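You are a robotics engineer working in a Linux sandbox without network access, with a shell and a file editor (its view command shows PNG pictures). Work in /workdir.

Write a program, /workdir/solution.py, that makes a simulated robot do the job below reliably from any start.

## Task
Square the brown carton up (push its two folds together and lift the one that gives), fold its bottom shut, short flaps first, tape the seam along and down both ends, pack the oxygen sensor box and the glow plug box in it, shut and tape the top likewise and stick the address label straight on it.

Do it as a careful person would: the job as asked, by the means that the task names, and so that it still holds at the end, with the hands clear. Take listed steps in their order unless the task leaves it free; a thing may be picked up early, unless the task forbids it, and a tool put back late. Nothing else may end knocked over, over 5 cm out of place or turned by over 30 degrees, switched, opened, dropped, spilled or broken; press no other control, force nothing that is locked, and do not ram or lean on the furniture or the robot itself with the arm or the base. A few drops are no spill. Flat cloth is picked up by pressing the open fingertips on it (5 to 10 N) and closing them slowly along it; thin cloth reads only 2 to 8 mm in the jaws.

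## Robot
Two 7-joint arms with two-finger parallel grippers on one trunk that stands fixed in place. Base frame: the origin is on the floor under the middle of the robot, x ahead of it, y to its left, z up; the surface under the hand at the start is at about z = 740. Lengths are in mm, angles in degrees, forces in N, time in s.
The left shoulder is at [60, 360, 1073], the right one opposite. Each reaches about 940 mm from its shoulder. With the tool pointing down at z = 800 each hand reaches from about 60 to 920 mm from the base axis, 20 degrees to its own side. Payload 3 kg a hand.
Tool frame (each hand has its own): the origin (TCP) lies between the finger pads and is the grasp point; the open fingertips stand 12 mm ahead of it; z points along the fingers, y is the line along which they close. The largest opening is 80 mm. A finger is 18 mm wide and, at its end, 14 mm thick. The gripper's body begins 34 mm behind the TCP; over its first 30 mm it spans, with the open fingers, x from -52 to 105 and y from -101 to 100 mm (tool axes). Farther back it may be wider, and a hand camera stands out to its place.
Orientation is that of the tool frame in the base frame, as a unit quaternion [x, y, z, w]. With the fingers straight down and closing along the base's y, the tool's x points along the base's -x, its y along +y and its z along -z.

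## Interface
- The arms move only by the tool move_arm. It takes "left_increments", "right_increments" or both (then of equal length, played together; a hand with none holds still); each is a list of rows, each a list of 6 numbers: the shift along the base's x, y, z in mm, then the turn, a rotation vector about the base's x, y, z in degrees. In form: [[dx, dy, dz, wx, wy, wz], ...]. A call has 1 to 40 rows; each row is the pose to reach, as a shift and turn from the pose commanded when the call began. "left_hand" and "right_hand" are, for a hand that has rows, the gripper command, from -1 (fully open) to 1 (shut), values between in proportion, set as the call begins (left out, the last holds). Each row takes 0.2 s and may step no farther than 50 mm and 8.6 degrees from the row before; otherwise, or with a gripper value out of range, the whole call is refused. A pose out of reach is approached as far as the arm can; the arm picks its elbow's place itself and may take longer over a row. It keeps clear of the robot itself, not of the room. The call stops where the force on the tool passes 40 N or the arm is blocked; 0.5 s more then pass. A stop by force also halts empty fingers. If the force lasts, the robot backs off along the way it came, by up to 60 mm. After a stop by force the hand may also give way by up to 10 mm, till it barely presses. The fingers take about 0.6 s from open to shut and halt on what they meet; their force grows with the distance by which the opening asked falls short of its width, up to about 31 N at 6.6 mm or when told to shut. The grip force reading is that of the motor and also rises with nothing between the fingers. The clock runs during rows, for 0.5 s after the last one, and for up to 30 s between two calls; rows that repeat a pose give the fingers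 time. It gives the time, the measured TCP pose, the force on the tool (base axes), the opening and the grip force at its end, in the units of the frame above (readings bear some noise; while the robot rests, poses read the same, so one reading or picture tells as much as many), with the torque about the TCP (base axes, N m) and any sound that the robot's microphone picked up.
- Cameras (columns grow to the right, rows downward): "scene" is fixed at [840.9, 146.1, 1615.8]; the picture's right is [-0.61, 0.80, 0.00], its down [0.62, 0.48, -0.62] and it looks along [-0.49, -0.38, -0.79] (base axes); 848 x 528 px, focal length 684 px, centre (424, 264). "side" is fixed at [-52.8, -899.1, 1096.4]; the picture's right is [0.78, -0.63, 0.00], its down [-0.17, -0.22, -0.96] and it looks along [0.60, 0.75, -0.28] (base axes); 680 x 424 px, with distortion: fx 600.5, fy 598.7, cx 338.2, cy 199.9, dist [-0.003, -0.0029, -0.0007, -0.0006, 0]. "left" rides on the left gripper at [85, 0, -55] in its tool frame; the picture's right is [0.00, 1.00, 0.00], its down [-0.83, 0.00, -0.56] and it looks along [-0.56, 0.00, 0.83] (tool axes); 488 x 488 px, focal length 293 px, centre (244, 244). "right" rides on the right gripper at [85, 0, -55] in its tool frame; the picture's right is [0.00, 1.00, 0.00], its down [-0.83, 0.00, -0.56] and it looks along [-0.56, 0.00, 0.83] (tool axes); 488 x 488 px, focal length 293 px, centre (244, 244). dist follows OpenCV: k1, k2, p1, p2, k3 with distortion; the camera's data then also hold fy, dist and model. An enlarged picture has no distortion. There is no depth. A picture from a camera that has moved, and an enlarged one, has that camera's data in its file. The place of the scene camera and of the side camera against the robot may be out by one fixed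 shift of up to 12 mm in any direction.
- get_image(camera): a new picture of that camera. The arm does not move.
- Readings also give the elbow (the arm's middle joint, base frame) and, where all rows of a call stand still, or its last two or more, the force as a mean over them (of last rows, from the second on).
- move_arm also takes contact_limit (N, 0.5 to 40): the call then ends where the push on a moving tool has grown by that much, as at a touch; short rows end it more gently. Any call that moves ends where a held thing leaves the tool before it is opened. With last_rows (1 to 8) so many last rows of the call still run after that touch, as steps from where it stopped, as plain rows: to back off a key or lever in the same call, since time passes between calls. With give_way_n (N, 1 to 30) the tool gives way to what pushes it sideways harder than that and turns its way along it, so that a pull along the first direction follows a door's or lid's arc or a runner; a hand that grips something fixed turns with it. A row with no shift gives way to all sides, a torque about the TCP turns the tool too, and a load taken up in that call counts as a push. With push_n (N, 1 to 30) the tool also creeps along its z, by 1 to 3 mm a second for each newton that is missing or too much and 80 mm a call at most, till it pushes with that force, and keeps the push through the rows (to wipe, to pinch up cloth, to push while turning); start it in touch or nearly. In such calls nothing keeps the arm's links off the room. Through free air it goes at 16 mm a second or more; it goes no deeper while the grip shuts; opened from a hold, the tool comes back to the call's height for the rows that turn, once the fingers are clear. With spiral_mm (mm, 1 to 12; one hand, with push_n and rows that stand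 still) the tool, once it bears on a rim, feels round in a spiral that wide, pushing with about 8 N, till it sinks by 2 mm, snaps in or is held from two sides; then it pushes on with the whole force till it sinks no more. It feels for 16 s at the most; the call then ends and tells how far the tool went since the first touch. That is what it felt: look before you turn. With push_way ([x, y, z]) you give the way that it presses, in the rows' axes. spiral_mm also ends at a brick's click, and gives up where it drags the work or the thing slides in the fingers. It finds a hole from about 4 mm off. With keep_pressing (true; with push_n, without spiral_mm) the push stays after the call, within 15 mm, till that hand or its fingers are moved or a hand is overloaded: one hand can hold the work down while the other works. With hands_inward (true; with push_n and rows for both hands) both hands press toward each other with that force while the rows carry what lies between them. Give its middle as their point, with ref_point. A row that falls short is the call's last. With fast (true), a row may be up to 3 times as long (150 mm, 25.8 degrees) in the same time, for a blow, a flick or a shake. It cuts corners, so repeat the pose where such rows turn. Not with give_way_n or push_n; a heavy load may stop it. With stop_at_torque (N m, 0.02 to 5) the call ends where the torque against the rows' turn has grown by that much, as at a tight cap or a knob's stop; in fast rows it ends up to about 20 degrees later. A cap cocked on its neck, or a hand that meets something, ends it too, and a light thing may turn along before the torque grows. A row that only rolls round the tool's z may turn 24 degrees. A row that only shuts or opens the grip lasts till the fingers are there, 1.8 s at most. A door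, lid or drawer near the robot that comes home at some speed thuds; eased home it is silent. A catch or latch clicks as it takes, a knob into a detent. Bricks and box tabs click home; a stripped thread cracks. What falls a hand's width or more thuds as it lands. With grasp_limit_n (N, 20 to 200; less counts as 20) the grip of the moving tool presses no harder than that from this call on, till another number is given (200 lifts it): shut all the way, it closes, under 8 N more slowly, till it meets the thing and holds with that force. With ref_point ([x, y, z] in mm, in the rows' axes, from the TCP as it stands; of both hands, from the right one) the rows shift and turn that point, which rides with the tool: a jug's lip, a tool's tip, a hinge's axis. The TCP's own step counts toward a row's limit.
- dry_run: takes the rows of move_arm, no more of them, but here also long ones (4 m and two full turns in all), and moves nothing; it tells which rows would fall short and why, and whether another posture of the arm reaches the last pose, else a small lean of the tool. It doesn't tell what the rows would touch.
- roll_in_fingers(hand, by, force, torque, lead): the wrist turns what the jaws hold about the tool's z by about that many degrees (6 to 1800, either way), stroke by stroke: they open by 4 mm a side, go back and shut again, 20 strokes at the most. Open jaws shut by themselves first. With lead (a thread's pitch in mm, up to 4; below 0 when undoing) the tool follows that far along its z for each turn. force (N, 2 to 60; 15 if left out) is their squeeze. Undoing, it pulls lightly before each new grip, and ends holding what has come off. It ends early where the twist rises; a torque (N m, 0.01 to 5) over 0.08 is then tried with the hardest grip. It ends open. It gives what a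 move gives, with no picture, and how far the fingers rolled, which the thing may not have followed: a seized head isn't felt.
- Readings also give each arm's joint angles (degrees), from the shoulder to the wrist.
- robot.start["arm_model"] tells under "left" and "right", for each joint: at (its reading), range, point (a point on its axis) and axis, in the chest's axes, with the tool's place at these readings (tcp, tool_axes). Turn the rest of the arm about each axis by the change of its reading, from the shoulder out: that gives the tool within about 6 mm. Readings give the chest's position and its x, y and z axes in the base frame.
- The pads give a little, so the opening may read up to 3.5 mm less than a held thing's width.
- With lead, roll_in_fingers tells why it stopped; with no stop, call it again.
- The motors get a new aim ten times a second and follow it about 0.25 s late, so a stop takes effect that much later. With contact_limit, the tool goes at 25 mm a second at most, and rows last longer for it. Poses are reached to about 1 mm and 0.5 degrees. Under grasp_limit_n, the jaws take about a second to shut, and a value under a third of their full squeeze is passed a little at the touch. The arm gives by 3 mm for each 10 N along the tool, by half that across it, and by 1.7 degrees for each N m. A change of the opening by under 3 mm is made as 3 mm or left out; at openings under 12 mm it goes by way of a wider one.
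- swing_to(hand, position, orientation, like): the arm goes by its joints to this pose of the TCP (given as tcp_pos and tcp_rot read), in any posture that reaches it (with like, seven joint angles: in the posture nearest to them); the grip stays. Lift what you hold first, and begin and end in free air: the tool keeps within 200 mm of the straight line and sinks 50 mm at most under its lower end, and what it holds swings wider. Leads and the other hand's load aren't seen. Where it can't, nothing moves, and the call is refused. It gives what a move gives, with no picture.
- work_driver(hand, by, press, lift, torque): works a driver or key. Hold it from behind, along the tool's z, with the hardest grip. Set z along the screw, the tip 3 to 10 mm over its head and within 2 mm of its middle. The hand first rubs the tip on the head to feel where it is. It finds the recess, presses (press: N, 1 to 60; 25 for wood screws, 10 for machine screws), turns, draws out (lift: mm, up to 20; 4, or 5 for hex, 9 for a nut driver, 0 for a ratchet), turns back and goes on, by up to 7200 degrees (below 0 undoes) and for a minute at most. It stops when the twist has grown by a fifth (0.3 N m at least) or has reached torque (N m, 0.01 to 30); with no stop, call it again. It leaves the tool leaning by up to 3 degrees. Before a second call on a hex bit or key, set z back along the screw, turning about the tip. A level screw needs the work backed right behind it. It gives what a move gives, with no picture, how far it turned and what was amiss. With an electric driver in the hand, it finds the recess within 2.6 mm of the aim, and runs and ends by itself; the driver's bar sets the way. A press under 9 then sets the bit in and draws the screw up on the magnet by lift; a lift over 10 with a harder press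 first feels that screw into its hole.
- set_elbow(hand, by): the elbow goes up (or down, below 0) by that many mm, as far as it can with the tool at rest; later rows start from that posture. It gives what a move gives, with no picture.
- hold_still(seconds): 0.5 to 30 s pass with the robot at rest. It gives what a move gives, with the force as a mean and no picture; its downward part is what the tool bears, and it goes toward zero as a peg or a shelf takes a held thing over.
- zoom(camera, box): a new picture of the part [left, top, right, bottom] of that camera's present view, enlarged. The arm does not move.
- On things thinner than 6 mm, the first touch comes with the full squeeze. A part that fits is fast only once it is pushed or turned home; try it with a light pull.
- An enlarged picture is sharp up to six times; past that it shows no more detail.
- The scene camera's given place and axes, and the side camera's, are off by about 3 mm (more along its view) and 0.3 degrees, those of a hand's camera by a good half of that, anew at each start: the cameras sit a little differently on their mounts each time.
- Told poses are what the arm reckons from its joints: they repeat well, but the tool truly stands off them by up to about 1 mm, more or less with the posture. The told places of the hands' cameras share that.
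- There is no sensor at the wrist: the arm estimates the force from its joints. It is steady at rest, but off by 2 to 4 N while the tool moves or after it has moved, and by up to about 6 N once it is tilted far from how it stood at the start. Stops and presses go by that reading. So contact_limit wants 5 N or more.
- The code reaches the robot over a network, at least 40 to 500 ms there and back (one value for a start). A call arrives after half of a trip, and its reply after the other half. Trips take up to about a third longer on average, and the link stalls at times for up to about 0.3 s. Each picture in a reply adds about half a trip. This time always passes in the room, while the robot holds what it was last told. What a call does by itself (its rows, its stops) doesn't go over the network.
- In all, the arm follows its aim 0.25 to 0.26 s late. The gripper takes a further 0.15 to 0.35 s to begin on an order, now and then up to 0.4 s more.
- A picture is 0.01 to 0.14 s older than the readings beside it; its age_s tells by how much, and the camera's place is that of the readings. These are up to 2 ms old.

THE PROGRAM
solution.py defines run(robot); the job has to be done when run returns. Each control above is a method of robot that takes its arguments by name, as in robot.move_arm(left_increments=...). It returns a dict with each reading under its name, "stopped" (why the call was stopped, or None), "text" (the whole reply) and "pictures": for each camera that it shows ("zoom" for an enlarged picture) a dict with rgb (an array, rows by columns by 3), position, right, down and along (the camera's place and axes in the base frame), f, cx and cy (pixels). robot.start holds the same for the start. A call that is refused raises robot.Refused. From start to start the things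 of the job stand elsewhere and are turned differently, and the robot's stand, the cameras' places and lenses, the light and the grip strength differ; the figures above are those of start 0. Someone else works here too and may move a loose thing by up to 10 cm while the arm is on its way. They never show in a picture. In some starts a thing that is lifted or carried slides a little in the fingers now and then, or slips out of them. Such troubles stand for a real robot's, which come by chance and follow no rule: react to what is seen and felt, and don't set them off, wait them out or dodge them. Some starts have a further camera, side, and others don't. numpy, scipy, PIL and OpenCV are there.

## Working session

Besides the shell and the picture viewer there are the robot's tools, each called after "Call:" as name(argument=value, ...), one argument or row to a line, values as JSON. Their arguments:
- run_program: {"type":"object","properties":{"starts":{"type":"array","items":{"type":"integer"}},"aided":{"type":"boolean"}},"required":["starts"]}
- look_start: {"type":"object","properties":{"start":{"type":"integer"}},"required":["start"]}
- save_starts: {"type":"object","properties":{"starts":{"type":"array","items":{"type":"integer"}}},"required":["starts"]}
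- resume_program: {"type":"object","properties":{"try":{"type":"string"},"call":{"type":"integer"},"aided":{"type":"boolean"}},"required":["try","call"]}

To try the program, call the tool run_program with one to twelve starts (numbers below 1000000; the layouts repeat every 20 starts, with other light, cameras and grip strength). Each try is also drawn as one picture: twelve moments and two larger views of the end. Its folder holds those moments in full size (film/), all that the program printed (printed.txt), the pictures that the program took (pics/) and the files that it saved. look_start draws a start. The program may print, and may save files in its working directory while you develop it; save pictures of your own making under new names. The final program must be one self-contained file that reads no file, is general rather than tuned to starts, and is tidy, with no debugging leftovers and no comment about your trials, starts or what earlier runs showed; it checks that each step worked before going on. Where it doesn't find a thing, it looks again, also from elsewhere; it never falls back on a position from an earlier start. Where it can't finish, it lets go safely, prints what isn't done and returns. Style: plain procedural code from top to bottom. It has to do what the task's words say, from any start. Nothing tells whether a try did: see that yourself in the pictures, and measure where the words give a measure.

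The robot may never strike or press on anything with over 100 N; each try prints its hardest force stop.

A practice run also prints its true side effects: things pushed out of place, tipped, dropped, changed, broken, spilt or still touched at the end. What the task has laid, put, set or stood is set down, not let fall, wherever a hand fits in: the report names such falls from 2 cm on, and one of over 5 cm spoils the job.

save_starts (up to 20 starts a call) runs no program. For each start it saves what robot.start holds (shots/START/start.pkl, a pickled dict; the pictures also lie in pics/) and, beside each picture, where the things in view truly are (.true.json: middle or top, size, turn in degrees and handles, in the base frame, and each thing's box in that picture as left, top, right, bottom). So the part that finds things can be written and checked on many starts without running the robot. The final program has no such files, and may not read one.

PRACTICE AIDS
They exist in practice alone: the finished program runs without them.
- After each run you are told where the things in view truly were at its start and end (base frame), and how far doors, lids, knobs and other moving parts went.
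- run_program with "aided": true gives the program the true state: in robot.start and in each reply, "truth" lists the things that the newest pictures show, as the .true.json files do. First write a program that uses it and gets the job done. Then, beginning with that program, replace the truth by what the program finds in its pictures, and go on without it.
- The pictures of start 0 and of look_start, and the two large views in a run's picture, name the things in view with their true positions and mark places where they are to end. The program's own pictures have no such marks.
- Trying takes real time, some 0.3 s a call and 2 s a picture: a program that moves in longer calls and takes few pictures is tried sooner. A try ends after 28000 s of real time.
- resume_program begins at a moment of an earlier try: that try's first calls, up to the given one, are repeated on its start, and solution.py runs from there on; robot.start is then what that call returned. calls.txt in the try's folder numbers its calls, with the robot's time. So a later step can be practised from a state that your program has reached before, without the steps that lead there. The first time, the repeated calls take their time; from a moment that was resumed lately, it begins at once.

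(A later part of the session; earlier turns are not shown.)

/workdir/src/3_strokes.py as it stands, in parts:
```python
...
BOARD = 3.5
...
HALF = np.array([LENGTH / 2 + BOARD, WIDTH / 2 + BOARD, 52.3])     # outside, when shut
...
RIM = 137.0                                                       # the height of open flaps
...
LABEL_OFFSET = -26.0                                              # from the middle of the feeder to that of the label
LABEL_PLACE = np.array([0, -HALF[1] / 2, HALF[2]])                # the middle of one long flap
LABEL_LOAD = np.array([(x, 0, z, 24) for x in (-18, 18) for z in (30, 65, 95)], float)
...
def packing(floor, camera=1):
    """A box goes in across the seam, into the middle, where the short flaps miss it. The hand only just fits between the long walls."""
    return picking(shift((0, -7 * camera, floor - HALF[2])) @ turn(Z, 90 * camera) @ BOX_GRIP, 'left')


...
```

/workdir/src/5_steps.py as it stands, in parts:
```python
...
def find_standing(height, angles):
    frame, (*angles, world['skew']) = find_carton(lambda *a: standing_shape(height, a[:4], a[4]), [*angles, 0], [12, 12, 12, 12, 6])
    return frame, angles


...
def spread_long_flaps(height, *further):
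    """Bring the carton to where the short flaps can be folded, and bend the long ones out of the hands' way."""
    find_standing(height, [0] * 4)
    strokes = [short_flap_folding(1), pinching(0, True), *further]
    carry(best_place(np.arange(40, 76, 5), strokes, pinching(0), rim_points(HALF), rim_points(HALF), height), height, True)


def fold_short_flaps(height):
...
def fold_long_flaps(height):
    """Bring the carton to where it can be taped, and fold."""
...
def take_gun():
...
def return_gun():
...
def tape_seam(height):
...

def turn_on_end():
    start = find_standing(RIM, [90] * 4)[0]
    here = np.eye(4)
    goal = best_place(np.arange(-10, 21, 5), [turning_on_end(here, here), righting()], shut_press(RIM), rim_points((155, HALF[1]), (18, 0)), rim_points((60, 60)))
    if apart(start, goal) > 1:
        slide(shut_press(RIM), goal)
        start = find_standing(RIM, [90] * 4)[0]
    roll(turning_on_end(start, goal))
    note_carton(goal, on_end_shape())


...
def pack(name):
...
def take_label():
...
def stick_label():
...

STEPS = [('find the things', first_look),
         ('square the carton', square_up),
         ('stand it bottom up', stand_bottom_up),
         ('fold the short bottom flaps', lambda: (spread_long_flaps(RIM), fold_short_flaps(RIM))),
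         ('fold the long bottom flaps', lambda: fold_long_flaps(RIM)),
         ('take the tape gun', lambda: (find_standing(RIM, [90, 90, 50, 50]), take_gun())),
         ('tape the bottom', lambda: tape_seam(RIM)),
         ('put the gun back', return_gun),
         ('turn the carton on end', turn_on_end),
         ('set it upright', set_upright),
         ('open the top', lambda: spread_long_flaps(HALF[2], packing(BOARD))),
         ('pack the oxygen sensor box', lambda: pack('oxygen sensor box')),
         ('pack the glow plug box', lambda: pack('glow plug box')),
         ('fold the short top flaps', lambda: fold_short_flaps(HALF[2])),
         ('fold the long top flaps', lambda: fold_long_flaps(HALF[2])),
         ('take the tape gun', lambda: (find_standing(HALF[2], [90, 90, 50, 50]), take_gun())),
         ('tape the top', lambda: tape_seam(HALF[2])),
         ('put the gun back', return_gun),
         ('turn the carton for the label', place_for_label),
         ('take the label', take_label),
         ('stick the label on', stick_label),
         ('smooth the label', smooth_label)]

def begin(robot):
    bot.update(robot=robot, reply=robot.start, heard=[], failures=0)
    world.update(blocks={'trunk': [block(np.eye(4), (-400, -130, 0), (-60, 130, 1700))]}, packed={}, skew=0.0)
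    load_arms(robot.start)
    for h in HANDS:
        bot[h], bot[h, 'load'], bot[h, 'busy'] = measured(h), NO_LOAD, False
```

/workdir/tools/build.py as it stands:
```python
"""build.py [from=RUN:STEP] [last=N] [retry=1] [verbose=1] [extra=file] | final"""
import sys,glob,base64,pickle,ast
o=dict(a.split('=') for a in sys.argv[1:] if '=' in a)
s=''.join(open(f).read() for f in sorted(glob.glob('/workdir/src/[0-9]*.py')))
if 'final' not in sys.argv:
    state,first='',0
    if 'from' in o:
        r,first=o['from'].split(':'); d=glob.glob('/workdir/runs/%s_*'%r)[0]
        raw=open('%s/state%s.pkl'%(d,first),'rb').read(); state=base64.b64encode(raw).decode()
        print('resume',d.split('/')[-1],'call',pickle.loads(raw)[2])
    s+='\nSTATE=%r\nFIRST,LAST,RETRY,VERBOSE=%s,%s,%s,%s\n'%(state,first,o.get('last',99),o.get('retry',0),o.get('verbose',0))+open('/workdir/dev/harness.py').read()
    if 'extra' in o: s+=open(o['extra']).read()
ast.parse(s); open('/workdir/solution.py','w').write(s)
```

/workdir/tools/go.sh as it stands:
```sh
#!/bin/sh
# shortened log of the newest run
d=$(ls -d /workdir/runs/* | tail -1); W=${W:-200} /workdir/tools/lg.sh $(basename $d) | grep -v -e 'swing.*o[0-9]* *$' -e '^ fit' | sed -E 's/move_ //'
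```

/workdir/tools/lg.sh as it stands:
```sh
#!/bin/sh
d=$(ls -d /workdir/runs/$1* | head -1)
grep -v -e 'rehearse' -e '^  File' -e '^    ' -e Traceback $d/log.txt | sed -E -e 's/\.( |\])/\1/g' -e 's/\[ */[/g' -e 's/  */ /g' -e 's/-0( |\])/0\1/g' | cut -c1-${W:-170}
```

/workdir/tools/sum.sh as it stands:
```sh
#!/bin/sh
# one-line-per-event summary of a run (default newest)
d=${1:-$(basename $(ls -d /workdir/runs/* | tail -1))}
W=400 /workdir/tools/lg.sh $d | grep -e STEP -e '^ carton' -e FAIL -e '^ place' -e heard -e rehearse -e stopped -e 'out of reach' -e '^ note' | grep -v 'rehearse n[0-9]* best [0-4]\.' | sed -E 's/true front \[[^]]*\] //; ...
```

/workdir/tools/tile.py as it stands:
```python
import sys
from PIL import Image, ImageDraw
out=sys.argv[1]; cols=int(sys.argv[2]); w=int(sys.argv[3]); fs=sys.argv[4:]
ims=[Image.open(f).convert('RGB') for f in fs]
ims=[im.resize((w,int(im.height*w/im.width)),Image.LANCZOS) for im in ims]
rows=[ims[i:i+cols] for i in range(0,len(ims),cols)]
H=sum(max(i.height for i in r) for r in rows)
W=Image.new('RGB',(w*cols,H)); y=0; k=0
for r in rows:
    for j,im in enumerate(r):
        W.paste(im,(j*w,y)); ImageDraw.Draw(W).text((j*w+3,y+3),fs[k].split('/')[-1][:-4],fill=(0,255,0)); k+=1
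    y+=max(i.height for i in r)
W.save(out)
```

Call:
resume_program(
  try="092_start0",
  call=380,
  aided=true,
)

```text
start 0: the program ran to its end; ended at 1003 s after 61 calls; force stops 0; side effects: none; picture: runs/095_start0/film.png
truly, at the start (base frame, mm): brown carton middle [370.0, -215.0, 742.0], turned -90.0 degrees; oxygen sensor box middle [353.0, -21.0, 760.0], turned 133.0 degrees; brown carton inside top [325.0, -215.0, 828.0], turned -90.0 degrees; glow plug box middle [326.0, 179.0, 757.0], turned -155.0 degrees; address label middle [485.0, 40.0, 815.0], turned -90.0 degrees; brown carton back top flap middle [464.0, -385.0, 752.0], turned to 0.0 degrees (shut 90.0, open 0.0); brown carton right top flap middle [460.0, -420.0, 745.0], turned to -0.0 degrees (shut 90.0, open 0.0); label feeder middle [511.0, 40.0, 777.0], turned -90.0 degrees; brown carton back wall middle [370.0, -385.0, 752.0], turned to 178.0 degrees (shut 90.0, open 0.0); brown carton right wall middle [370.0, -420.0, 745.0], turned to 2.0 degrees (shut 90.0, open 0.0); red tape gun middle [384.0, -636.0, 769.0], turned 10.0 degrees; leaflet middle [769.0, -300.0, 873.0], turned -90.0 degrees; brown carton front top flap middle [464.0, -215.0, 742.0], turned to 0.0 degrees (shut 90.0, open 0.0); brown carton back bottom flap middle [276.0, -385.0, 752.0], turned to 0.0 degrees (shut 90.0, open 0.0); brown carton right bottom flap middle [280.0, -420.0, 745.0], turned to -0.0 degrees (shut 90.0, open 0.0); brown carton left top flap middle [460.0, -180.0, 749.0], turned to 0.0 degrees (shut 90.0, open 0.0)
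truly, at the end (base frame, mm): brown carton middle [445.0, -137.0, 792.0], turned 37.0 degrees; address label middle [532.0, -240.0, 845.0], turned -52.0 degrees; brown carton back top flap middle [528.0, -238.0, 843.0], turned to 90.2 degrees (shut 90.0, open 0.0); brown carton front top flap middle [471.0, -171.0, 843.0], turned to 90.3 degrees (shut 90.0, open 0.0); brown carton right top flap middle [563.0, -159.0, 839.0], turned to 90.0 degrees (shut 90.0, open 0.0); brown carton left top flap middle [436.0, -250.0, 838.0], turned to 91.0 degrees (shut 90.0, open 0.0); brown carton back wall middle [554.0, -272.0, 792.0], turned to 92.2 degrees (shut 90.0, open 0.0); leaflet middle [770.0, -300.0, 873.0], turned -90.0 degrees; brown carton right wall middle [597.0, -132.0, 792.0], turned to 87.8 degrees (shut 90.0, open 0.0); label feeder middle [511.0, 40.0, 777.0], turned -90.0 degrees; brown carton left wall middle [402.0, -278.0, 792.0], turned to 87.8 degrees (shut 90.0, open 0.0); brown carton back bottom flap middle [528.0, -238.0, 742.0], turned to 90.0 degrees (shut 90.0, open 0.0); brown carton front bottom flap middle [471.0, -171.0, 742.0], turned to 90.0 degrees (shut 90.0, open 0.0)
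truly, parts that move: brown carton back top flap turns from 90 (shut) to 0 (open) degrees: 0 at the start, 0 to 90.3 on the way, 90.2 at the end; brown carton right top flap turns from 90 (shut) to 0 (open) degrees: -0 at the start, -0 to 90.3 on the way, 90 at the end; brown carton back wall turns from 90 (shut) to 0 (open) degrees: 178 at the start, 92.2 to 178 on the way, 92.2 at the end; brown carton right wall turns from 90 (shut) to 0 (open) degrees: 2 at the start, 2 to 87.8 on the way, 87.8 at the end; brown carton front top flap turns from 90 (shut) to 0 (open) degrees: 0 at the start, 0 to 90.3 on the way, 90.3 at the end; brown carton back bottom flap turns from 90 (shut) to 0 (open) degrees: 0 at the start, 0 to 90 on the way, 90 at the end; brown carton right bottom flap turns from 90 (shut) to 0 (open) degrees: -0 at the start, -0 to -0 on the way, -0 at the end; brown carton left top flap turns from 90 (shut) to 0 (open) degrees: 0 at the start, 0 to 91.1 on the way, 91 at the end
DONE to 22 call 441
```

```bash
cd /workdir && W=170 tools/go.sh
```

```text
STEP 18 turn the carton for the label call 380 t 881.0
 #381 swing L[475 -47 1230] F[0 -1 -3] o13 R[349 -659 1001] F[-2 0 -2] o79.9 | [485 40 815] -90.0 t0 
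 #382 swing L[475 -48 1230] F[-1 0 -1] o13 R[586 -354 1230] F[-2 0 -1] o79.9 
 #383 L[474 -48 1230] F[-1 1 0] o13 R[586 -355 1230] F[-3 0 -2] o79.9 
 #384 L[474 -48 1230] F[-1 1 0] o80 R[586 -355 1230] F[-3 0 -2] o79.9 
 carton [502.8 -211.3 27.6] [] true front [461.0, -132.0, 792.0] yaw 26.0 tilt 90 mid [502 -208.5 792 ] lw=88
 place [500 -205 40] 6s
 #387 swing L[543 -116 1026] F[1 0 1] o80 R[586 -355 1230] F[-3 -1 -2] o79.9 
 #388 swing L[543 -116 1027] F[1 0 0] o80 R[462 -307 1026] F[-2 0 -1] o79.9 
 #389 L[544 -115 1027] F[1 -1 -1] o80 R[463 -306 1027] F[-3 0 0] o79.9 
 #390 L[544 -116 908] F[0 0 -1] o50 R[463 -307 908] F[-2 0 0] o49.9 
 #391 L[544 -116 866] F[0 1 0] o50 R[463 -306 866] F[-2 1 0] o49.9 
 #392 L[544 -115 862] F[0 0 0] o50 R[463 -307 862] F[-1 2 0] o49.9 
 #393 L[544 -115 856] F[-2 4 7] o50 R[463 -306 857] F[-3 1 7] o50.2 
 #394 L[521 -104 857] F[3 1 6] o50 R[481 -306 857] F[-8 1 7] o49.7 
 #395 L[518 -101 1023] F[0 0 -1] o50 R[481 -307 1026] F[-2 1 -1] o49.9 
 #396 swing L[475 -60 1170] F[1 1 -1] o50 R[482 -307 1026] F[-2 1 -1] o49.9 
 #397 swing L[475 -61 1170] F[0 0 -2] o50 R[574 -333 1170] F[-3 1 -1] o49.9 
 #398 L[475 -61 1170] F[1 1 -1] o50 R[573 -331 1170] F[-2 0 -1] o49.9 
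 #399 L[475 -61 1170] F[0 0 -2] o80 R[573 -331 1170] F[-2 0 -1] o79.9 
 carton [499.5 -205.7 38.5] [] true front [443.0, -136.0, 792.0] yaw 37.0 tilt 90 mid [498.5 -203.5 792 ] lw=88
STEP 19 take the label call 401 t 915.8
 #402 swing L[482 514 1205] F[0 0 -2] o80 R[573 -331 1170] F[-2 2 -2] o79.9 
 #403 swing L[482 515 1206] F[-1 1 -1] o80 R[380 40 995] F[-1 1 2] o79.9 
 #404 L[482 515 1206] F[-1 1 -1] o80 R[381 39 995] F[-3 1 2] o79.9 
 #405 L[482 515 1206] F[-1 0 -1] o80 R[381 39 995] F[-3 1 2] o79.9 
 #406 L[482 515 1206] F[-1 1 -1] o80 R[381 39 995] F[-3 1 2] o79.9 
 feeder [510 42.3 0 ] [511.0, 40.0, 777.0] -90.0
 #408 L[482 514 1206] F[-1 1 -2] o80 R[387 42 885] F[-2 0 2] o79.9 
 feeder [510.3 41.9 -0.5] [511.0, 40.0, 777.0] -90.0
 #410 L[482 514 1206] F[0 2 -2] o80 R[398 43 814] F[-1 2 1] o36.0 
 #411 L[482 514 1206] F[0 2 -2] o80 R[436 42 827] F[-3 2 2] o36.0 
 #412 L[483 514 1206] F[-1 1 -2] o80 R[442 42 840] F[6 4 5] o0.5 | [490 40 829] -90.0 t0 
 #413 L[482 514 1206] F[-1 1 -1] o80 R[439 42 840] F[2 1 7] o0.5 | [477 40 842] -90.0 t47 
 #414 L[482 514 1206] F[0 0 -1] o80 R[378 43 995] F[-1 1 -1] o0.2 | [410 41 950] -90.0 t56 
STEP 20 stick the label on call 414 t 940.6
 #415 swing L[483 514 1206] F[-1 0 -1] o80 R[521 -245 1052] F[-2 0 0] o0.2 [-0.1 0 -0.3] | [548 -225 1006] -51.0 t56 
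 #416 swing L[535 -97 1007] F[0 1 -1] o80 R[522 -245 1052] F[-3 1 0] o0.2 [-0.2 0 -0.2] gap31 | [548 -225 1006] -51.0 t57 
 #417 L[535 -99 1006] F[-1 2 -1] o80 R[522 -244 1052] F[-2 1 0] o0.2 [-0.3 0 0 ] gap30 
 #418 L[535 -99 1006] F[0 0 0] o20 R[522 -245 1052] F[-2 1 0] o0.2 [-0.3 0 -0.1] gap31 
 #419 L[535 -99 876] F[1 2 -1] o20 R[522 -244 958] F[-2 2 0] o0.2 [-0.2 0.1 -0.4] gap35 | [548 -225 912] -51.0 t57 
 #420 L[535 -99 856] F[-3 2 6] o20 R[522 -245 948] F[-2 1 0] o0.2 [-0.1 0.1 -0.3] gap33 | [548 -226 902] -51.0 t57 
 #421 L[535 -99 857] F[-2 1 5] o20 R[501 -261 878] F[-2 4 8] o0.5 [-0.3 -0.1 -0.2] gap39 | [539 -234 861] -51.0 t0 
 #422 L[535 -100 857] F[-2 2 5] o20 R[501 -261 878] F[-2 2 1] o24.2 [-0.3 0.1 -0.4] gap39 | [534 -237 859] -51.0 t4 
 #423 L[535 -100 857] F[-1 1 5] o20 R[461 -293 869] F[-2 2 -2] o24.2 | [531 -240 845] -51.0 t0 
 #424 L[535 -98 1007] F[0 1 -3] o20 R[453 -300 1006] F[-3 2 -1] o24.2 
STEP 21 smooth the label call 424 t 970.0
 #425 swing L[483 513 1206] F[-1 2 -3] o20 R[453 -299 1005] F[-2 1 0] o24.2 
 #426 swing L[483 514 1206] F[1 3 0] o20 R[561 -212 947] F[-1 0 0] o24.2 
 #427 L[483 513 1206] F[0 3 0] o20 R[562 -213 947] F[-2 1 0] o24.2 
 #428 L[483 513 1206] F[0 2 0] o20 R[562 -213 864] F[-3 1 0] o24.2 
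 #429 L[483 513 1206] F[0 2 -1] o20 R[516 -250 864] F[-1 1 0] o27.1 | [532 -241 845] -52.0 t0 
 #430 L[483 513 1206] F[1 2 -1] o20 R[493 -269 864] F[-2 1 0] o27.1 | [532 -240 845] -52.0 t0 
 #431 L[483 513 1206] F[0 1 -1] o20 R[492 -268 986] F[-2 0 -1] o27.1 
STEP 22 x call 431 t 991.7
 #432 swing L[475 -61 1170] F[-2 1 0] o20 R[492 -268 986] F[-2 0 -1] o27.1 
 #433 swing L[475 -61 1170] F[-2 1 -1] o20 R[572 -332 1170] F[-2 0 -2] o27.1 
 #434 L[473 -62 1170] F[-1 1 0] o20 R[573 -332 1170] F[-3 0 -1] o27.1 
 #435 L[473 -62 1170] F[-1 1 0] o80 R[573 -332 1170] F[-3 0 -1] o79.9 
 carton [499.9 -206.2 38 ] [] true front [445.0, -137.0, 792.0] yaw 37.0 tilt 90 mid [499.5 -204.5 792 ] lw=88
{'name': 'address label', 'centre': [532.0, -240.0, 845.0], 'size': [76.0, 114.0, 0.0], 'yaw': -52.0, 'tilt': 0, 'foot_top_z': [844.0, 845.0]} [527.1 -241.1 844.6] 37.976
DONE to 22 call 441
```

```bash
cd /workdir; python3 tools/tile.py out/t.png 2 600 runs/095_start0/i0.png runs/095_start0/i1.png
```

```text
(no output)
```

View /workdir/out/t.png

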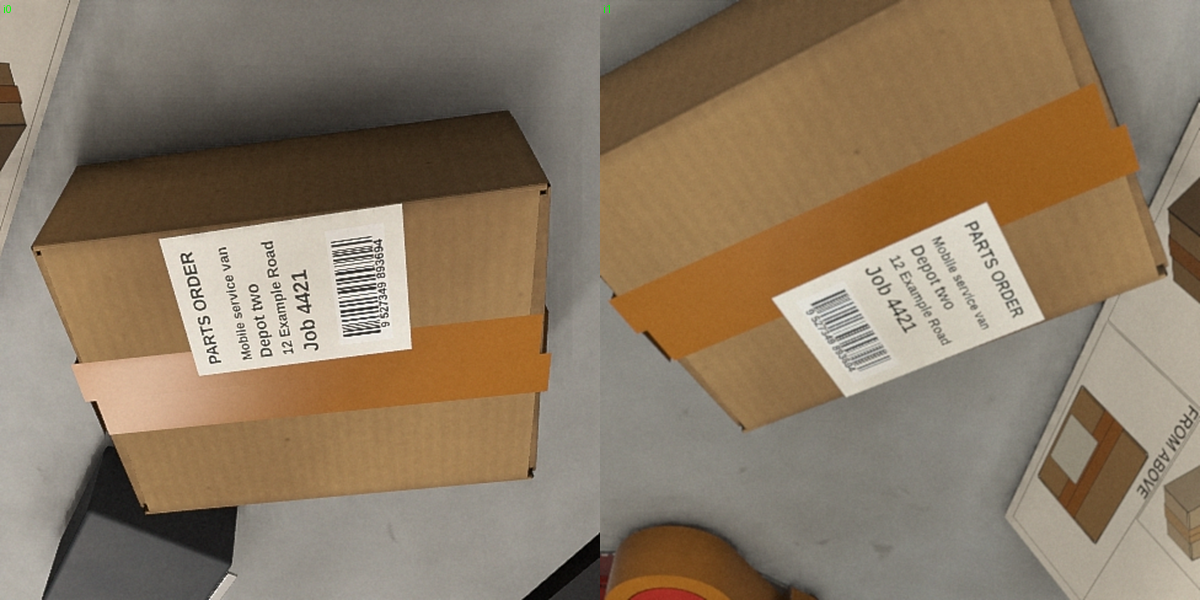

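```bash
cd /workdir && python3 - <<'E'
p='/workdir/src/3_strokes.py'; s=open(p).read()
s=s.replace("LABEL_PLACE = np.array([0, -HALF[1] / 2, HALF[2]])                # the middle of one long flap","LABEL_PLACE = np.array([0, -41, HALF[2]])                         # on one long flap")
open(p,'w').write(s)
p='/workdir/src/5_steps.py'; s=open(p).read()
s=s.replace('''def turn_on_end():''','''def tape(height):
    find_standing(height, [90, 90, 50, 50])
    take_gun()
    tape_seam(height)
    return_gun()


def turn_on_end():''')
a=s.index('STEPS = ['); b=s.index('def begin')
s=s[:a]+'''STEPS = [('find the things', first_look),
         ('square the carton', square_up),
         ('stand it bottom up', stand_bottom_up),
         ('open the bottom', lambda: spread_long_flaps(RIM)),
         ('fold the short bottom flaps', lambda: fold_short_flaps(RIM)),
         ('fold the long bottom flaps', lambda: fold_long_flaps(RIM)),
         ('tape the bottom', lambda: tape(RIM)),
         ('turn the carton on end', turn_on_end),
         ('set it upright', set_upright),
         ('open the top', lambda: spread_long_flaps(HALF[2], packing(BOARD))),
         ('pack the oxygen sensor box', lambda: pack('oxygen sensor box')),
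         ('pack the glow plug box', lambda: pack('glow plug box')),
         ('fold the short top flaps', lambda: fold_short_flaps(HALF[2])),
         ('fold the long top flaps', lambda: fold_long_flaps(HALF[2])),
         ('tape the top', lambda: tape(HALF[2])),
         ('turn the carton for the label', place_for_label),
         ('stick the label on', lambda: (take_label(), stick_label())),
         ('smooth the label', smooth_label)]


'''+s[b:]
open(p,'w').write(s)
E
python3 tools/build.py verbose=1
```

```text
(no output)
```

Call:
run_program(
  starts=[1,2,3],
  aided=true,
)

```text
start 1: the program ran to its end; ended at 234 s after 94 calls; force stops 0; side effects: none; picture: runs/096_start1/film.png
truly, at the start (base frame, mm): brown carton middle [440.0, -226.0, 742.0], turned -86.0 degrees; oxygen sensor box middle [401.0, 19.0, 760.0], turned 117.0 degrees; brown carton inside top [395.0, -229.0, 828.0], turned -86.0 degrees; glow plug box middle [454.0, 201.0, 757.0], turned 45.0 degrees; address label middle [590.0, 38.0, 815.0], turned -65.0 degrees; label feeder middle [613.0, 49.0, 777.0], turned -65.0 degrees; brown carton left wall middle [437.0, -191.0, 749.0], turned to 2.0 degrees (shut 90.0, open 0.0); brown carton left top flap middle [527.0, -185.0, 749.0], turned to 0.0 degrees (shut 90.0, open 0.0); brown carton front top flap middle [533.0, -220.0, 742.0], turned to 0.0 degrees (shut 90.0, open 0.0); brown carton back wall middle [450.0, -396.0, 752.0], turned to 178.0 degrees (shut 90.0, open 0.0); brown carton left bottom flap middle [348.0, -197.0, 749.0], turned to 0.0 degrees (shut 90.0, open 0.0); brown carton back top flap middle [544.0, -390.0, 752.0], turned to 0.0 degrees (shut 90.0, open 0.0); brown carton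 front bottom flap middle [346.0, -232.0, 742.0], turned to 0.0 degrees (shut 90.0, open 0.0); brown carton back bottom flap middle [357.0, -402.0, 752.0], turned to 0.0 degrees (shut 90.0, open 0.0); brown carton right wall middle [452.0, -431.0, 745.0], turned to 2.0 degrees (shut 90.0, open 0.0); brown carton right top flap middle [542.0, -425.0, 745.0], turned to -0.0 degrees (shut 90.0, open 0.0)
truly, at the end (base frame, mm): brown carton middle [463.0, -164.0, 876.0], turned -135.0 degrees; oxygen sensor box middle [401.0, 19.0, 760.0], turned 117.0 degrees; brown carton inside top [524.0, -226.0, 921.0], turned -135.0 degrees; glow plug box middle [454.0, 201.0, 757.0], turned 45.0 degrees; address label middle [590.0, 38.0, 815.0], turned -65.0 degrees; brown carton front bottom flap middle [452.0, -154.0, 968.0], turned to -19.5 degrees (shut 90.0, open 0.0); brown carton left bottom flap middle [609.0, -141.0, 966.0], turned to -0.0 degrees (shut 90.0, open 0.0); brown carton right bottom flap middle [436.0, -313.0, 966.0], turned to 0.0 degrees (shut 90.0, open 0.0)
truly, parts that move: brown carton left wall turns from 90 (shut) to 0 (open) degrees: 2 at the start, 2 to 135 on the way, 88.4 at the end; brown carton left top flap turns from 90 (shut) to 0 (open) degrees: 0 at the start, 0 to 0 on the way, -0 at the end; brown carton front top flap turns from 90 (shut) to 0 (open) degrees: 0 at the start, -9 to 0.8 on the way, 0.5 at the end; brown carton back wall turns from 90 (shut) to 0 (open) degrees: 178 at the start, 45 to 178 on the way, 91.6 at the end; brown carton left bottom flap turns from 90 (shut) to 0 (open) degrees: 0 at the start, 0 to 0 on the way, -0 at the end; brown carton back top flap turns from 90 (shut) to 0 (open) degrees: 0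 at the start, 0 to 2.2 on the way, 0.6 at the end; brown carton front bottom flap turns from 90 (shut) to 0 (open) degrees: 0 at the start, -39.7 to 0.3 on the way, -19.5 at the end; brown carton back bottom flap turns from 90 (shut) to 0 (open) degrees: 0 at the start, -9.2 to 0 on the way, -9.2 at the end
FAILED 4 fold the short bottom flaps Trouble('the arms have no room for this')

start 2: the program ran to its end; ended at 82 s after 42 calls; force stops 1, the hardest at 48 N; side effects: order carton back is still touched; picture: runs/096_start2/film.png
truly, at the start (base frame, mm): brown carton middle [369.0, -219.0, 742.0], turned -80.0 degrees; oxygen sensor box middle [352.0, -4.0, 760.0], turned 86.0 degrees; brown carton inside top [325.0, -227.0, 828.0], turned -80.0 degrees; glow plug box middle [427.0, 153.0, 757.0], turned -64.0 degrees; address label middle [543.0, -56.0, 815.0], turned -74.0 degrees; brown carton back wall middle [397.0, -387.0, 752.0], turned to 178.0 degrees (shut 90.0, open 0.0); brown carton right wall middle [403.0, -422.0, 745.0], turned to 2.0 degrees (shut 90.0, open 0.0); brown carton back bottom flap middle [304.0, -402.0, 752.0], turned to 0.0 degrees (shut 90.0, open 0.0); brown carton back top flap middle [489.0, -371.0, 752.0], turned to 0.0 degrees (shut 90.0, open 0.0); brown carton right bottom flap middle [314.0, -436.0, 745.0], turned to -0.0 degrees (shut 90.0, open 0.0); brown carton right top flap middle [491.0, -407.0, 745.0], turned to -0.0 degrees (shut 90.0, open 0.0); label feeder middle [568.0, -49.0, 777.0], turned -74.0 degrees; brown carton front bottom flap middle [276.0, -235.0, 742.0], turned to 0.0 degrees (shut 90.0, open 0.0); brown carton front top flap middle [461.0, -204.0, 742.0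], turned to 0.0 degrees (shut 90.0, open 0.0); brown carton left wall middle [363.0, -185.0, 749.0], turned to 2.0 degrees (shut 90.0, open 0.0); brown carton left bottom flap middle [274.0, -199.0, 749.0], turned to 0.0 degrees (shut 90.0, open 0.0)
truly, at the end (base frame, mm): oxygen sensor box middle [352.0, -4.0, 760.0], turned 86.0 degrees; brown carton inside top [330.0, -342.0, 828.0], turned -74.0 degrees; glow plug box middle [427.0, 153.0, 757.0], turned -64.0 degrees; address label middle [543.0, -56.0, 815.0], turned -74.0 degrees; brown carton right wall middle [389.0, -389.0, 805.0], turned to 135.0 degrees (shut 90.0, open 0.0); brown carton right top flap middle [476.0, -365.0, 805.0], turned to -0.0 degrees (shut 90.0, open 0.0); brown carton right bottom flap middle [303.0, -414.0, 805.0], turned to -0.0 degrees (shut 90.0, open 0.0); brown carton back wall middle [340.0, -215.0, 866.0], turned to 45.0 degrees (shut 90.0, open 0.0); brown carton back top flap middle [430.0, -189.0, 866.0], turned to 0.0 degrees (shut 90.0, open 0.0); brown carton back bottom flap middle [250.0, -240.0, 866.0], turned to 0.0 degrees (shut 90.0, open 0.0); brown carton front top flap middle [463.0, -305.0, 742.0], turned to 0.0 degrees (shut 90.0, open 0.0); brown carton front bottom flap middle [283.0, -356.0, 742.0], turned to 0.0 degrees (shut 90.0, open 0.0); brown carton left wall middle [324.0, -156.0, 802.0], turned to 135.0 degrees (shut 90.0, open 0.0); brown carton left top flap middle [410.0, -131.0, 802.0], turned to 0.0 degrees (shut 90.0, open 0.0); brown carton left bottom flap middle [237.0, -180.0, 802.0], turned to 0.0 degrees (shut 90.0, open 0.0); red tape gun middle [404.0, -660.0, 769.0], turned 7.0 degrees
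truly, parts that move: brown carton back wall turns from 90 (shut) to 0 (open) degrees: 178 at the start, 45 to 178 on the way, 45 at the end; brown carton right wall turns from 90 (shut) to 0 (open) degrees: 2 at the start, 2 to 135 on the way, 135 at the end; brown carton back bottom flap turns from 90 (shut) to 0 (open) degrees: 0 at the start, 0 to 0 on the way, 0 at the end; brown carton back top flap turns from 90 (shut) to 0 (open) degrees: 0 at the start, 0 to 0 on the way, 0 at the end; brown carton right bottom flap turns from 90 (shut) to 0 (open) degrees: -0 at the start, -0 to -0 on the way, -0 at the end; brown carton right top flap turns from 90 (shut) to 0 (open) degrees: -0 at the start, -0 to -0 on the way, -0 at the end; brown carton front bottom flap turns from 90 (shut) to 0 (open) degrees: 0 at the start, 0 to 0 on the way, 0 at the end; brown carton front top flap turns from 90 (shut) to 0 (open) degrees: 0 at the start, 0 to 0 on the way, 0 at the end
FAILED 1 square the carton Trouble('stopped in row 16 (right hand): the force on the tool passed its limit at 48 N (the readings are from after the stop); the commanded pose is now the measured one')

start 3: the program ran to its end; ended at 1149 s after 430 calls; force stops 0; side effects: none; picture: runs/096_start3/film.png
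truly, at the start (base frame, mm): oxygen sensor box middle [421.0, 2.0, 760.0], turned 171.0 degrees; brown carton inside top [425.0, -165.0, 828.0], turned -90.0 degrees; glow plug box middle [388.0, 141.0, 757.0], turned 60.0 degrees; address label middle [585.0, 90.0, 815.0], turned -90.0 degrees; label feeder middle [611.0, 90.0, 777.0], turned -90.0 degrees; brown carton back wall middle [470.0, -335.0, 752.0], turned to 178.0 degrees (shut 90.0, open 0.0); brown carton back top flap middle [564.0, -335.0, 752.0], turned to 0.0 degrees (shut 90.0, open 0.0); brown carton right wall middle [470.0, -370.0, 745.0], turned to 2.0 degrees (shut 90.0, open 0.0); brown carton right top flap middle [560.0, -370.0, 745.0], turned to -0.0 degrees (shut 90.0, open 0.0); brown carton back bottom flap middle [376.0, -335.0, 752.0], turned to 0.0 degrees (shut 90.0, open 0.0); brown carton right bottom flap middle [380.0, -370.0, 745.0], turned to -0.0 degrees (shut 90.0, open 0.0); brown carton front top flap middle [564.0, -165.0, 742.0], turned to 0.0 degrees (shut 90.0, open 0.0); brown carton left wall middle [470.0, -130.0, 749.0], turned to 2.0 degrees (shut 90.0, open 0.0); brown carton front bottom flap middle [376.0, -165.0, 742.0], turned to 0.0 degrees (shut 90.0, open 0.0); brown carton left top flap middle [560.0, -130.0, 749.0], turned to 0.0 degrees (shut 90.0, open 0.0); red tape gun middle [484.0, -586.0, 769.0], turned 10.0 degrees
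truly, at the end (base frame, mm): brown carton middle [528.0, -88.0, 792.0], turned 38.0 degrees; oxygen sensor box middle [587.0, -160.0, 763.0], turned 128.0 degrees; brown carton inside top [581.0, -157.0, 748.0], turned 38.0 degrees; glow plug box middle [589.0, -161.0, 801.0], turned -52.0 degrees; address label middle [611.0, -185.0, 845.0], turned -53.0 degrees; brown carton back top flap middle [608.0, -192.0, 843.0], turned to 90.4 degrees (shut 90.0, open 0.0); brown carton left top flap middle [519.0, -205.0, 837.0], turned to 92.5 degrees (shut 90.0, open 0.0); brown carton front top flap middle [554.0, -123.0, 843.0], turned to 90.4 degrees (shut 90.0, open 0.0); brown carton right top flap middle [644.0, -109.0, 837.0], turned to 92.5 degrees (shut 90.0, open 0.0); brown carton back wall middle [634.0, -226.0, 792.0], turned to 90.3 degrees (shut 90.0, open 0.0); brown carton left wall middle [485.0, -232.0, 792.0], turned to 89.7 degrees (shut 90.0, open 0.0); brown carton left bottom flap middle [519.0, -205.0, 745.0], turned to 89.7 degrees (shut 90.0, open 0.0); brown carton back bottom flap middle [608.0, -192.0, 742.0], turned to 90.0 degrees (shut 90.0, open 0.0); brown carton right wall middle [678.0, -83.0, 792.0], turned to 89.7 degrees (shut 90.0, open 0.0); brown carton front bottom flap middle [554.0, -123.0, 742.0], turned to 90.0 degrees (shut 90.0, open 0.0); brown carton right bottom flap middle [644.0, -109.0, 745.0], turned to 89.7 degrees (shut 90.0, open 0.0)
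truly, parts that move: brown carton back wall turns from 90 (shut) to 0 (open) degrees: 178 at the start, 45 to 178 on the way, 90.3 at the end; brown carton back top flap turns from 90 (shut) to 0 (open) degrees: 0 at the start, -16.2 to 90.5 on the way, 90.4 at the end; brown carton right wall turns from 90 (shut) to 0 (open) degrees: 2 at the start, 2 to 135 on the way, 89.7 at the end; brown carton right top flap turns from 90 (shut) to 0 (open) degrees: -0 at the start, -0.2 to 172 on the way, 92.5 at the end; brown carton back bottom flap turns from 90 (shut) to 0 (open) degrees: 0 at the start, -13.4 to 90.5 on the way, 90 at the end; brown carton right bottom flap turns from 90 (shut) to 0 (open) degrees: -0 at the start, -0 to 172 on the way, 89.7 at the end; brown carton front top flap turns from 90 (shut) to 0 (open) degrees: 0 at the start, -12.5 to 90.5 on the way, 90.4 at the end; brown carton left wall turns from 90 (shut) to 0 (open) degrees: 2 at the start, 2 to 135 on the way, 89.7 at the end
DONE to 17 call 428
```

```bash
cd /workdir; for r in 096 097 098; do echo "== $r"; tools/sum.sh $r | grep -v -e 'heard: rip' -e 'as much as was' | tail -14; done
```

```text
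== 096
STEP 1 square the carton call 10 t 9.8
 carton [440.4 -227.2 93.7] [0] yaw -86.0 mid [445 -311 747] lw=2
 place [480 -230 90] 5s
 carton [475 -229.5 89.5] [-0.1] yaw -90.0 mid [473.5 -313 747 ] lw=2
 carton [473.7 -330.8 89.9] [93.8] yaw -90.0 mid [475 -325 828.5] lw=94
 carton [473.8 -331 90.1] [89.9] yaw -90.0 mid [475 -330.5 828.5] 
STEP 2 stand it bottom up call 63 t 147.0
 place [480 -330 67.5] 6s
STEP 3 open the bottom call 72 t 179.7
 carton [480.3 -329.9 68 ] [0.7 1.7 0.5 2.3 0.8] yaw -112.0 mid [479.5 -330 876 ] 
 place [500 -205 45] 9s
STEP 4 fold the short bottom flaps call 89 t 227.9
 carton [523 -225.6 45.4] [2.5 1.1 -18.2 -8.1 1.8] yaw -135.0 mid [522.5 -227 876 ] bbf=-9 fbf=-20 lw=88
FAILED 4 fold the short bottom flaps Trouble('the arms have no room for this')
== 097
== 098ls: cannot access '/workdir/runs/097*': No such file or directory
grep: /log.txt: No such file or directory
ls: cannot access '/workdir/runs/098*': No such file or directory
grep: /log.txt: No such file or directory
```

```bash
cd /workdir; for d in runs/096_*; do stat -c '%y %n' $d/solution.py $d/state0.pkl $d/log.txt $d/film.png | cut -c12-19,36-; done; W=170 tools/lg.sh 096_start1 | sed -n '/STEP 3/,$p' | grep -v -e 'swing' -e ' fit'; W=170 tools/lg.sh 096_start2 | grep -v -e 'swing' -e ' fit' | tail -28
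```

```text
07:02:57 runs/096_start1/solution.py
07:02:58 runs/096_start1/state0.pkl
07:07:29 runs/096_start1/log.txt
00:00:00 runs/096_start1/film.png
07:02:58 runs/096_start2/solution.py
07:02:58 runs/096_start2/state0.pkl
07:04:34 runs/096_start2/log.txt
00:00:00 runs/096_start2/film.png
07:02:57 runs/096_start3/solution.py
07:02:57 runs/096_start3/state0.pkl
07:26:57 runs/096_start3/log.txt
00:00:00 runs/096_start3/film.png
STEP 3 open the bottom call 72 t 179.7
 #75 move_ L[428 -33 1305] F[-2 2 1] o45 R[322 -462 1359] F[0 -1 -1] o45.0 
 #76 move_ L[427 -33 1306] F[-1 2 1] o80 R[322 -462 1358] F[0 -1 0] o80.0 
 carton [480.3 -329.9 68 ] [0.7 1.7 0.5 2.3 0.8] true front [399.0, -297.0, 876.0] yaw -112.0 tilt 90 mid [479.5 -330 876 ] 
 place [500 -205 45] 9s
 #81 move_ L[432 -219 1120] F[0 -2 3] o80 R[529 -442 1120] F[-1 -1 0] o80.0 gap29 
 #82 move_ L[432 -219 1046] F[0 0 2] o80 R[529 -442 1044] F[-1 -2 2] o80.0 gap29 
 #83 move_ L[431 -219 1000] F[-1 -1 2] o80 R[529 -442 999] F[1 -2 2] o80.0 gap27 
 #84 move_ L[431 -219 1000] F[0 -1 2] o3 R[529 -442 999] F[0 -1 2] o3.4 gap27 
 #85 move_ L[499 -84 1010] F[-1 -1 2] o3 R[502 -327 1009] F[1 -2 -2] o3.4 | [439 -144 886] -135.0 t90 
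 #86 move_ L[499 -84 1001] F[-3 0 0] o3 R[502 -327 1000] F[1 -1 0] o3.4 | [440 -143 877] -135.0 t90 
 #87 move_ L[499 -84 1001] F[-3 0 1] o80 R[502 -327 1000] F[1 -2 0] o80.0 | [440 -143 876] -135.0 t90 
 #88 move_ L[407 -112 1005] F[-2 3 10] o79 R[593 -298 1000] F[2 -1 -1] o80.0 gap33 | [477 -179 876] -135.0 t90 bbf=-9 btf=2 fbf=-40 ftf=-9 lw=88
 #89 move_ L[407 -112 1121] F[-1 1 0] o80 R[594 -300 1119] F[0 -2 -2] o80.0 gap30 | [463 -164 876] -135.0 t90 bbf=-9 fbf=-20 lw=88
STEP 4 fold the short bottom flaps call 89 t 227.9
 #92 move_ L[428 -33 1305] F[-2 -2 2] o80 R[323 -463 1358] F[0 0 1] o80.0 
 carton [523 -225.6 45.4] [2.5 1.1 -18.2 -8.1 1.8] true front [463.0, -164.0, 876.0] yaw -135.0 tilt 90 mid [522.5 -227 876 ] bbf=-9 fbf=-20 lw=88
FAILED 4 fold the short bottom flaps Trouble('the arms have no room for this')
<run_path>.Trouble: the arms have no room for this

 glow plug box [423.9 151.7 -63.6] true [427.0, 153.0, 757.0] -64.0
STEP 1 square the carton call 10 t 10.4
 #13 move_ L[485 -126 1229] F[0 -1 1] o80 R[575 -375 1229] F[-1 1 0] o80.1 
 carton [368.7 -217.5 99.1] [0.4] true front [369.0, -219.0, 742.0] yaw -80.0 tilt 0 mid [383 -303 747] lw=2
 place [340 -230 105] 2s
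 #18 move_ L[364 -188 929] F[0 0 0] o80 R[401 -416 929] F[-2 2 0] o80.1 
 #19 move_ L[363 -188 809] F[0 -1 0] o50 R[401 -416 809] F[-3 0 1] o50.1 gap36 
 #20 move_ L[363 -188 768] F[1 0 2] o50 R[401 -415 768] F[0 -1 -1] o50.1 gap30 
 #21 move_ L[364 -188 765] F[1 0 2] o50 R[401 -415 765] F[-1 2 2] o49.8 gap30 | [369 -219 743] -80.0 t1 lw=2
 #22 move_ L[364 -188 763] F[-1 1 5] o50 R[402 -415 766] F[-4 -1 6] o49.8 gap30 | [369 -219 742] -80.0 t0 lw=2
 #23 move_ L[333 -201 763] F[0 1 6] o50 R[393 -423 766] F[2 1 1] o49.8 gap23 | [345 -231 742] -74.0 t0 lw=2
 #24 move_ L[331 -200 928] F[-1 0 0] o50 R[390 -423 929] F[-3 1 -1] o50.1 gap32 | [344 -231 742] -74.0 t0 lw=2
 #27 move_ L[464 -134 1227] F[-1 0 2] o50 R[474 -353 1254] F[-2 0 -1] o50.1 
 #28 move_ L[464 -134 1226] F[0 1 0] o80 R[474 -353 1254] F[-2 0 -1] o80.1 
 carton [344.4 -229.9 105.8] [0.4] true front [344.0, -231.0, 742.0] yaw -74.0 tilt 0 mid [367.5 -312.5 747 ] lw=2
 #33 move_ L[308 -99 954] F[1 -1 0] o80 R[428 -524 954] F[-2 1 -1] o80.1 
 #34 move_ L[307 -99 824] F[0 -1 0] o40 R[428 -524 824] F[-2 0 1] o39.9 
 #35 move_ L[308 -99 754] F[0 0 0] o40 R[428 -524 754] F[0 0 1] o39.9 
 #36 move_ L[310 -106 754] F[-8 26 9] o40 R[426 -517 756] F[4 -26 -2] o40.2 | [344 -230 742] -74.0 t0 lw=3
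 #37 move_ L[312 -114 754] F[-1 4 0] o40 R[424 -507 833] F[1 -5 -1] o39.9 | [346 -239 744] -74.0 t1 lw=28
 #38 move_ L[325 -161 756] F[-1 2 -1] o40 R[398 -417 924] F[-5 0 7] o39.9 | [370 -325 743] -74.0 t0 lw=100
 #39 move_ L[325 -161 756] F[-1 3 -2] o40 R[398 -416 924] F[-7 -2 14] o39.9 
 #40 move_ L[325 -160 756] F[-1 4 -2] o40 R[398 -416 923] F[-6 0 17] o39.9 
 #41 move_ L[289 -36 997] F[1 0 1] o40 R[398 -414 920] F[-5 3 18] o39.9 | [371 -325 742] -74.0 t0 lw=101
 #42 move_ L[290 -36 997] F[1 -1 2] o40 R[377 -337 875] F[-1 1 0] o39.9 ['stopped in row 16 (right hand): the force on the tool passed its limit at 48 N (the readings are
FAILED 1 square the carton Trouble('stopped in row 16 (right hand): the force on the tool passed its limit at 48 N (the readings are from after the stop); the commanded p
<run_path>.Trouble: stopped in row 16 (right hand): the force on the tool passed its limit at 48 N (the readings are from after the stop); the commanded pose is now the m
```

```bash
cd /workdir && W=150 tools/sum.sh 096_start3 | sed -E 's/L\[[^]]*\] F\[[^]]*\] o[0-9]+ //; s/(ltf|rtf)=9[0-9] ?//g' | grep -v 'as much' | cut -c1-130; grep -c . runs/096_start3/log.txt; grep -E 'fit .* q' runs/096_start3/log.txt | sed -E 's/.* (q[0-9.-]+) ([0-9.]+)s/\1/' | tr '\n' ' '
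```

```text
STEP 0 find the things call 0 t 0.0
STEP 1 square the carton call 10 t 12.9
 carton [470.9 -163.1 89.7] [0.6] yaw -90.0 mid [470 -250 747] lw=2
 place [380 -205 105] 2s
 carton [387.5 -203 106.2] [2] yaw -73.0 mid [412 -285.5 747 ] lw=2
 carton [414.6 -294.4 105.4] [92.6] yaw -73.0 mid [414.5 -290.5 828.5] lw=94
 carton [414.9 -294.3 105.2] [90.6] yaw -73.0 mid [415.5 -294.5 828.5] 
STEP 2 stand it bottom up call 63 t 158.1
 place [420 -255 75] 6s
STEP 3 open the bottom call 72 t 193.9
 carton [419.5 -254.3 74.6] [0.7 -0.6 -1.6 2.4 0.7] yaw -105.0 mid [420 -254.5 876 ] 
 place [500 -205 45] 9s
STEP 4 fold the short bottom flaps call 89 t 249.7
 carton [501.9 -206.6 44.1] [0 -0.9 -15.3 -11.6 0 ] yaw -135.0 mid [503 -206.5 876 ] bbf=-13 fbf=-15
 carton [505.4 -204.4 44.9] [75.1 89.7 -13.6 -12.7 2.1] yaw -135.0 mid [502.5 -207 876 ] bbf=-13 fbf=-15 lbf=92 rbf=93
STEP 5 fold the long bottom flaps call 107 t 294.8
 place [520 -180 28] 13s
 carton [518.9 -180.3 28.1] [132.3 58.6 -7.2 -5.9 0.3] yaw -152.0 mid [516 -181 876] bbf=-7 fbf=-7 lbf=92 rbf=93
STEP 6 tape the bottom call 131 t 367.8
 carton [515.3 -181 27.8] [103.2 93.5 51.8 56 0 ] yaw -152.0 mid [516.5 -182 876 ] bbf=53 fbf=52 lbf=92 rbf=93
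 #155 R[650 -113 1127] F[-2 0 -4] o22.0 ['heard: rip, rip'] [-0.2 0 -0.1] 
 #162 R[605 -137 1110] F[-1 2 7] o22.0 ['heard: rip, rip'] [-0.6 0.2 0.1] 
 #164 R[428 -230 1115] F[-1 0 2] o22.0 ['heard: rip, rip, rip, rip'] [-0.2 -0.1 0 ] 
 #167 R[291 -302 1073] F[-2 2 -3] o22.0 ['heard: rip, rip'] [-0.5 0.2 0 ] 
 #168 R[286 -306 1005] F[-5 -1 -2] o22.0 ['heard: rip, rip'] [-0.7 0.8 0.1] 
 #169 R[319 -287 1039] F[-3 -1 -3] o22.0 ['heard: snap'] [-0.5 0.2 -0.2] 
STEP 7 turn the carton on end call 179 t 492.0
 carton [520.5 -182.1 30.3] [122 115.1 80.7 86.6 0.6] yaw -150.0 mid [520.5 -183.5 876 ] ftf=2 lbf=93 rbf=93
 place [520 -180 15] 9s
 carton [521 -180 15.3] [110.3 99.7 78.7 83.3 0.9] yaw -165.0 mid [520.5 -181 876 ] lbf=93 rbf=93
STEP 8 set it upright call 209 t 571.3
 carton [520.1 -178.2 14.1] [] yaw -75.0 mid [520 -180 863.5] lbf=93 rbf=92
STEP 9 open the top call 224 t 617.2
 carton [569.6 -166.5 14.4] [-0.9 2.6 0 1.8 0.4] yaw 14.0 mid [570 -167 792] lbf=92 rbf=92
 place [560 -155 45] 11s
STEP 10 pack the oxygen sensor box call 241 t 666.3
 carton [558.9 -149.3 45.6] [0.5 0.3 -12.1 -15.3 1.7] yaw 45.0 mid [557 -151 792] btf=-16 ftf=-12
STEP 11 pack the glow plug box call 264 t 720.0
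 carton [558.7 -149.1 46.1] [0.4 0.6 -12.4 -16.6 2.1] yaw 45.0 mid [557 -151 792] btf=-16 ftf=-12
STEP 12 fold the short top flaps call 287 t 775.9
 carton [559.6 -149.6 45.5] [1 0.8 -12.5 -14.8 1.6] yaw 45.0 mid [557 -151 792] btf=-16 ftf=-12
 carton [561.3 -148 45.4] [92.4 98.8 -12.4 -14.5 1.2] yaw 45.0 mid [559 -149.5 792 ] btf=-16 ftf=-12 
STEP 13 fold the long top flaps call 304 t 818.4
 place [580 -130 24.5] 13s
 carton [578.8 -129.7 25.1] [94.8 98.5 -7 -7 0.9] yaw 24.0 mid [577 -131 792] btf=-8 ftf=-7 
STEP 14 tape the top call 328 t 890.5
 carton [577.4 -128.2 24.9] [88.1 90.3 55 55.8 1.3] yaw 24.0 mid [577 -131 792] btf=53 ftf=53 
 #353 R[716 -65 1042] F[-2 0 -3] o22.0 ['heard: rip, rip'] [-0.3 0 -0.1] 
 #358 R[716 -65 1034] F[0 1 3] o22.0 ['heard: rip'] [-0.4 -0.2 -0.1] 
 #360 R[669 -87 1026] F[0 2 8] o22.0 ['heard: rip, rip'] [-0.5 0.3 0 ] 
 #362 R[489 -171 1030] F[0 2 5] o22.2 ['heard: rip, rip, rip, rip'] [-0.3 -0.2 0.1] 
 #365 R[348 -235 989] F[-2 2 -2] o22.0 ['heard: rip, rip'] [-0.5 0.1 -0.2] 
 #366 R[342 -239 920] F[-9 -2 -1] o22.5 ['heard: rip, rip, snap, rip'] [-0.9 0.9 -0.2] 
 #367 R[377 -223 954] F[-4 0 -3] o22.5 ['heard: snap'] [-0.4 0.4 -0.1] 
STEP 15 turn the carton for the label call 377 t 1015.2
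 carton [579.2 -128.6 24.8] [] yaw 25.0 mid [579 -131.5 792 ] 
 place [580 -155 40] 7s
 carton [580.8 -154.4 37.9] [] yaw 38.0 mid [580.5 -156.5 792 ] 
STEP 16 stick the label on call 398 t 1062.0
STEP 17 smooth the label call 421 t 1125.1
585
q0.68 q0.45 q0.73 q0.70 q0.89 q0.93 q0.97 q0.96 q0.97 q0.91 q0.91 q0.94 q0.89 q0.91 q0.87 q0.88 q0.61 q0.49 q0.68 q0.41 q0.61 q0.48 q0.92 q0.93 q0.89 q0.92 q0.91 q1.00 q0.99 q0.93 q1.00 q0.99 q0.93 q0.95 q0.91 q0.92 q0.61 q0.48 q0.68 q0.41 q0.61 q0.47 q0.93 q0.94 q0.79 q0.79 
```

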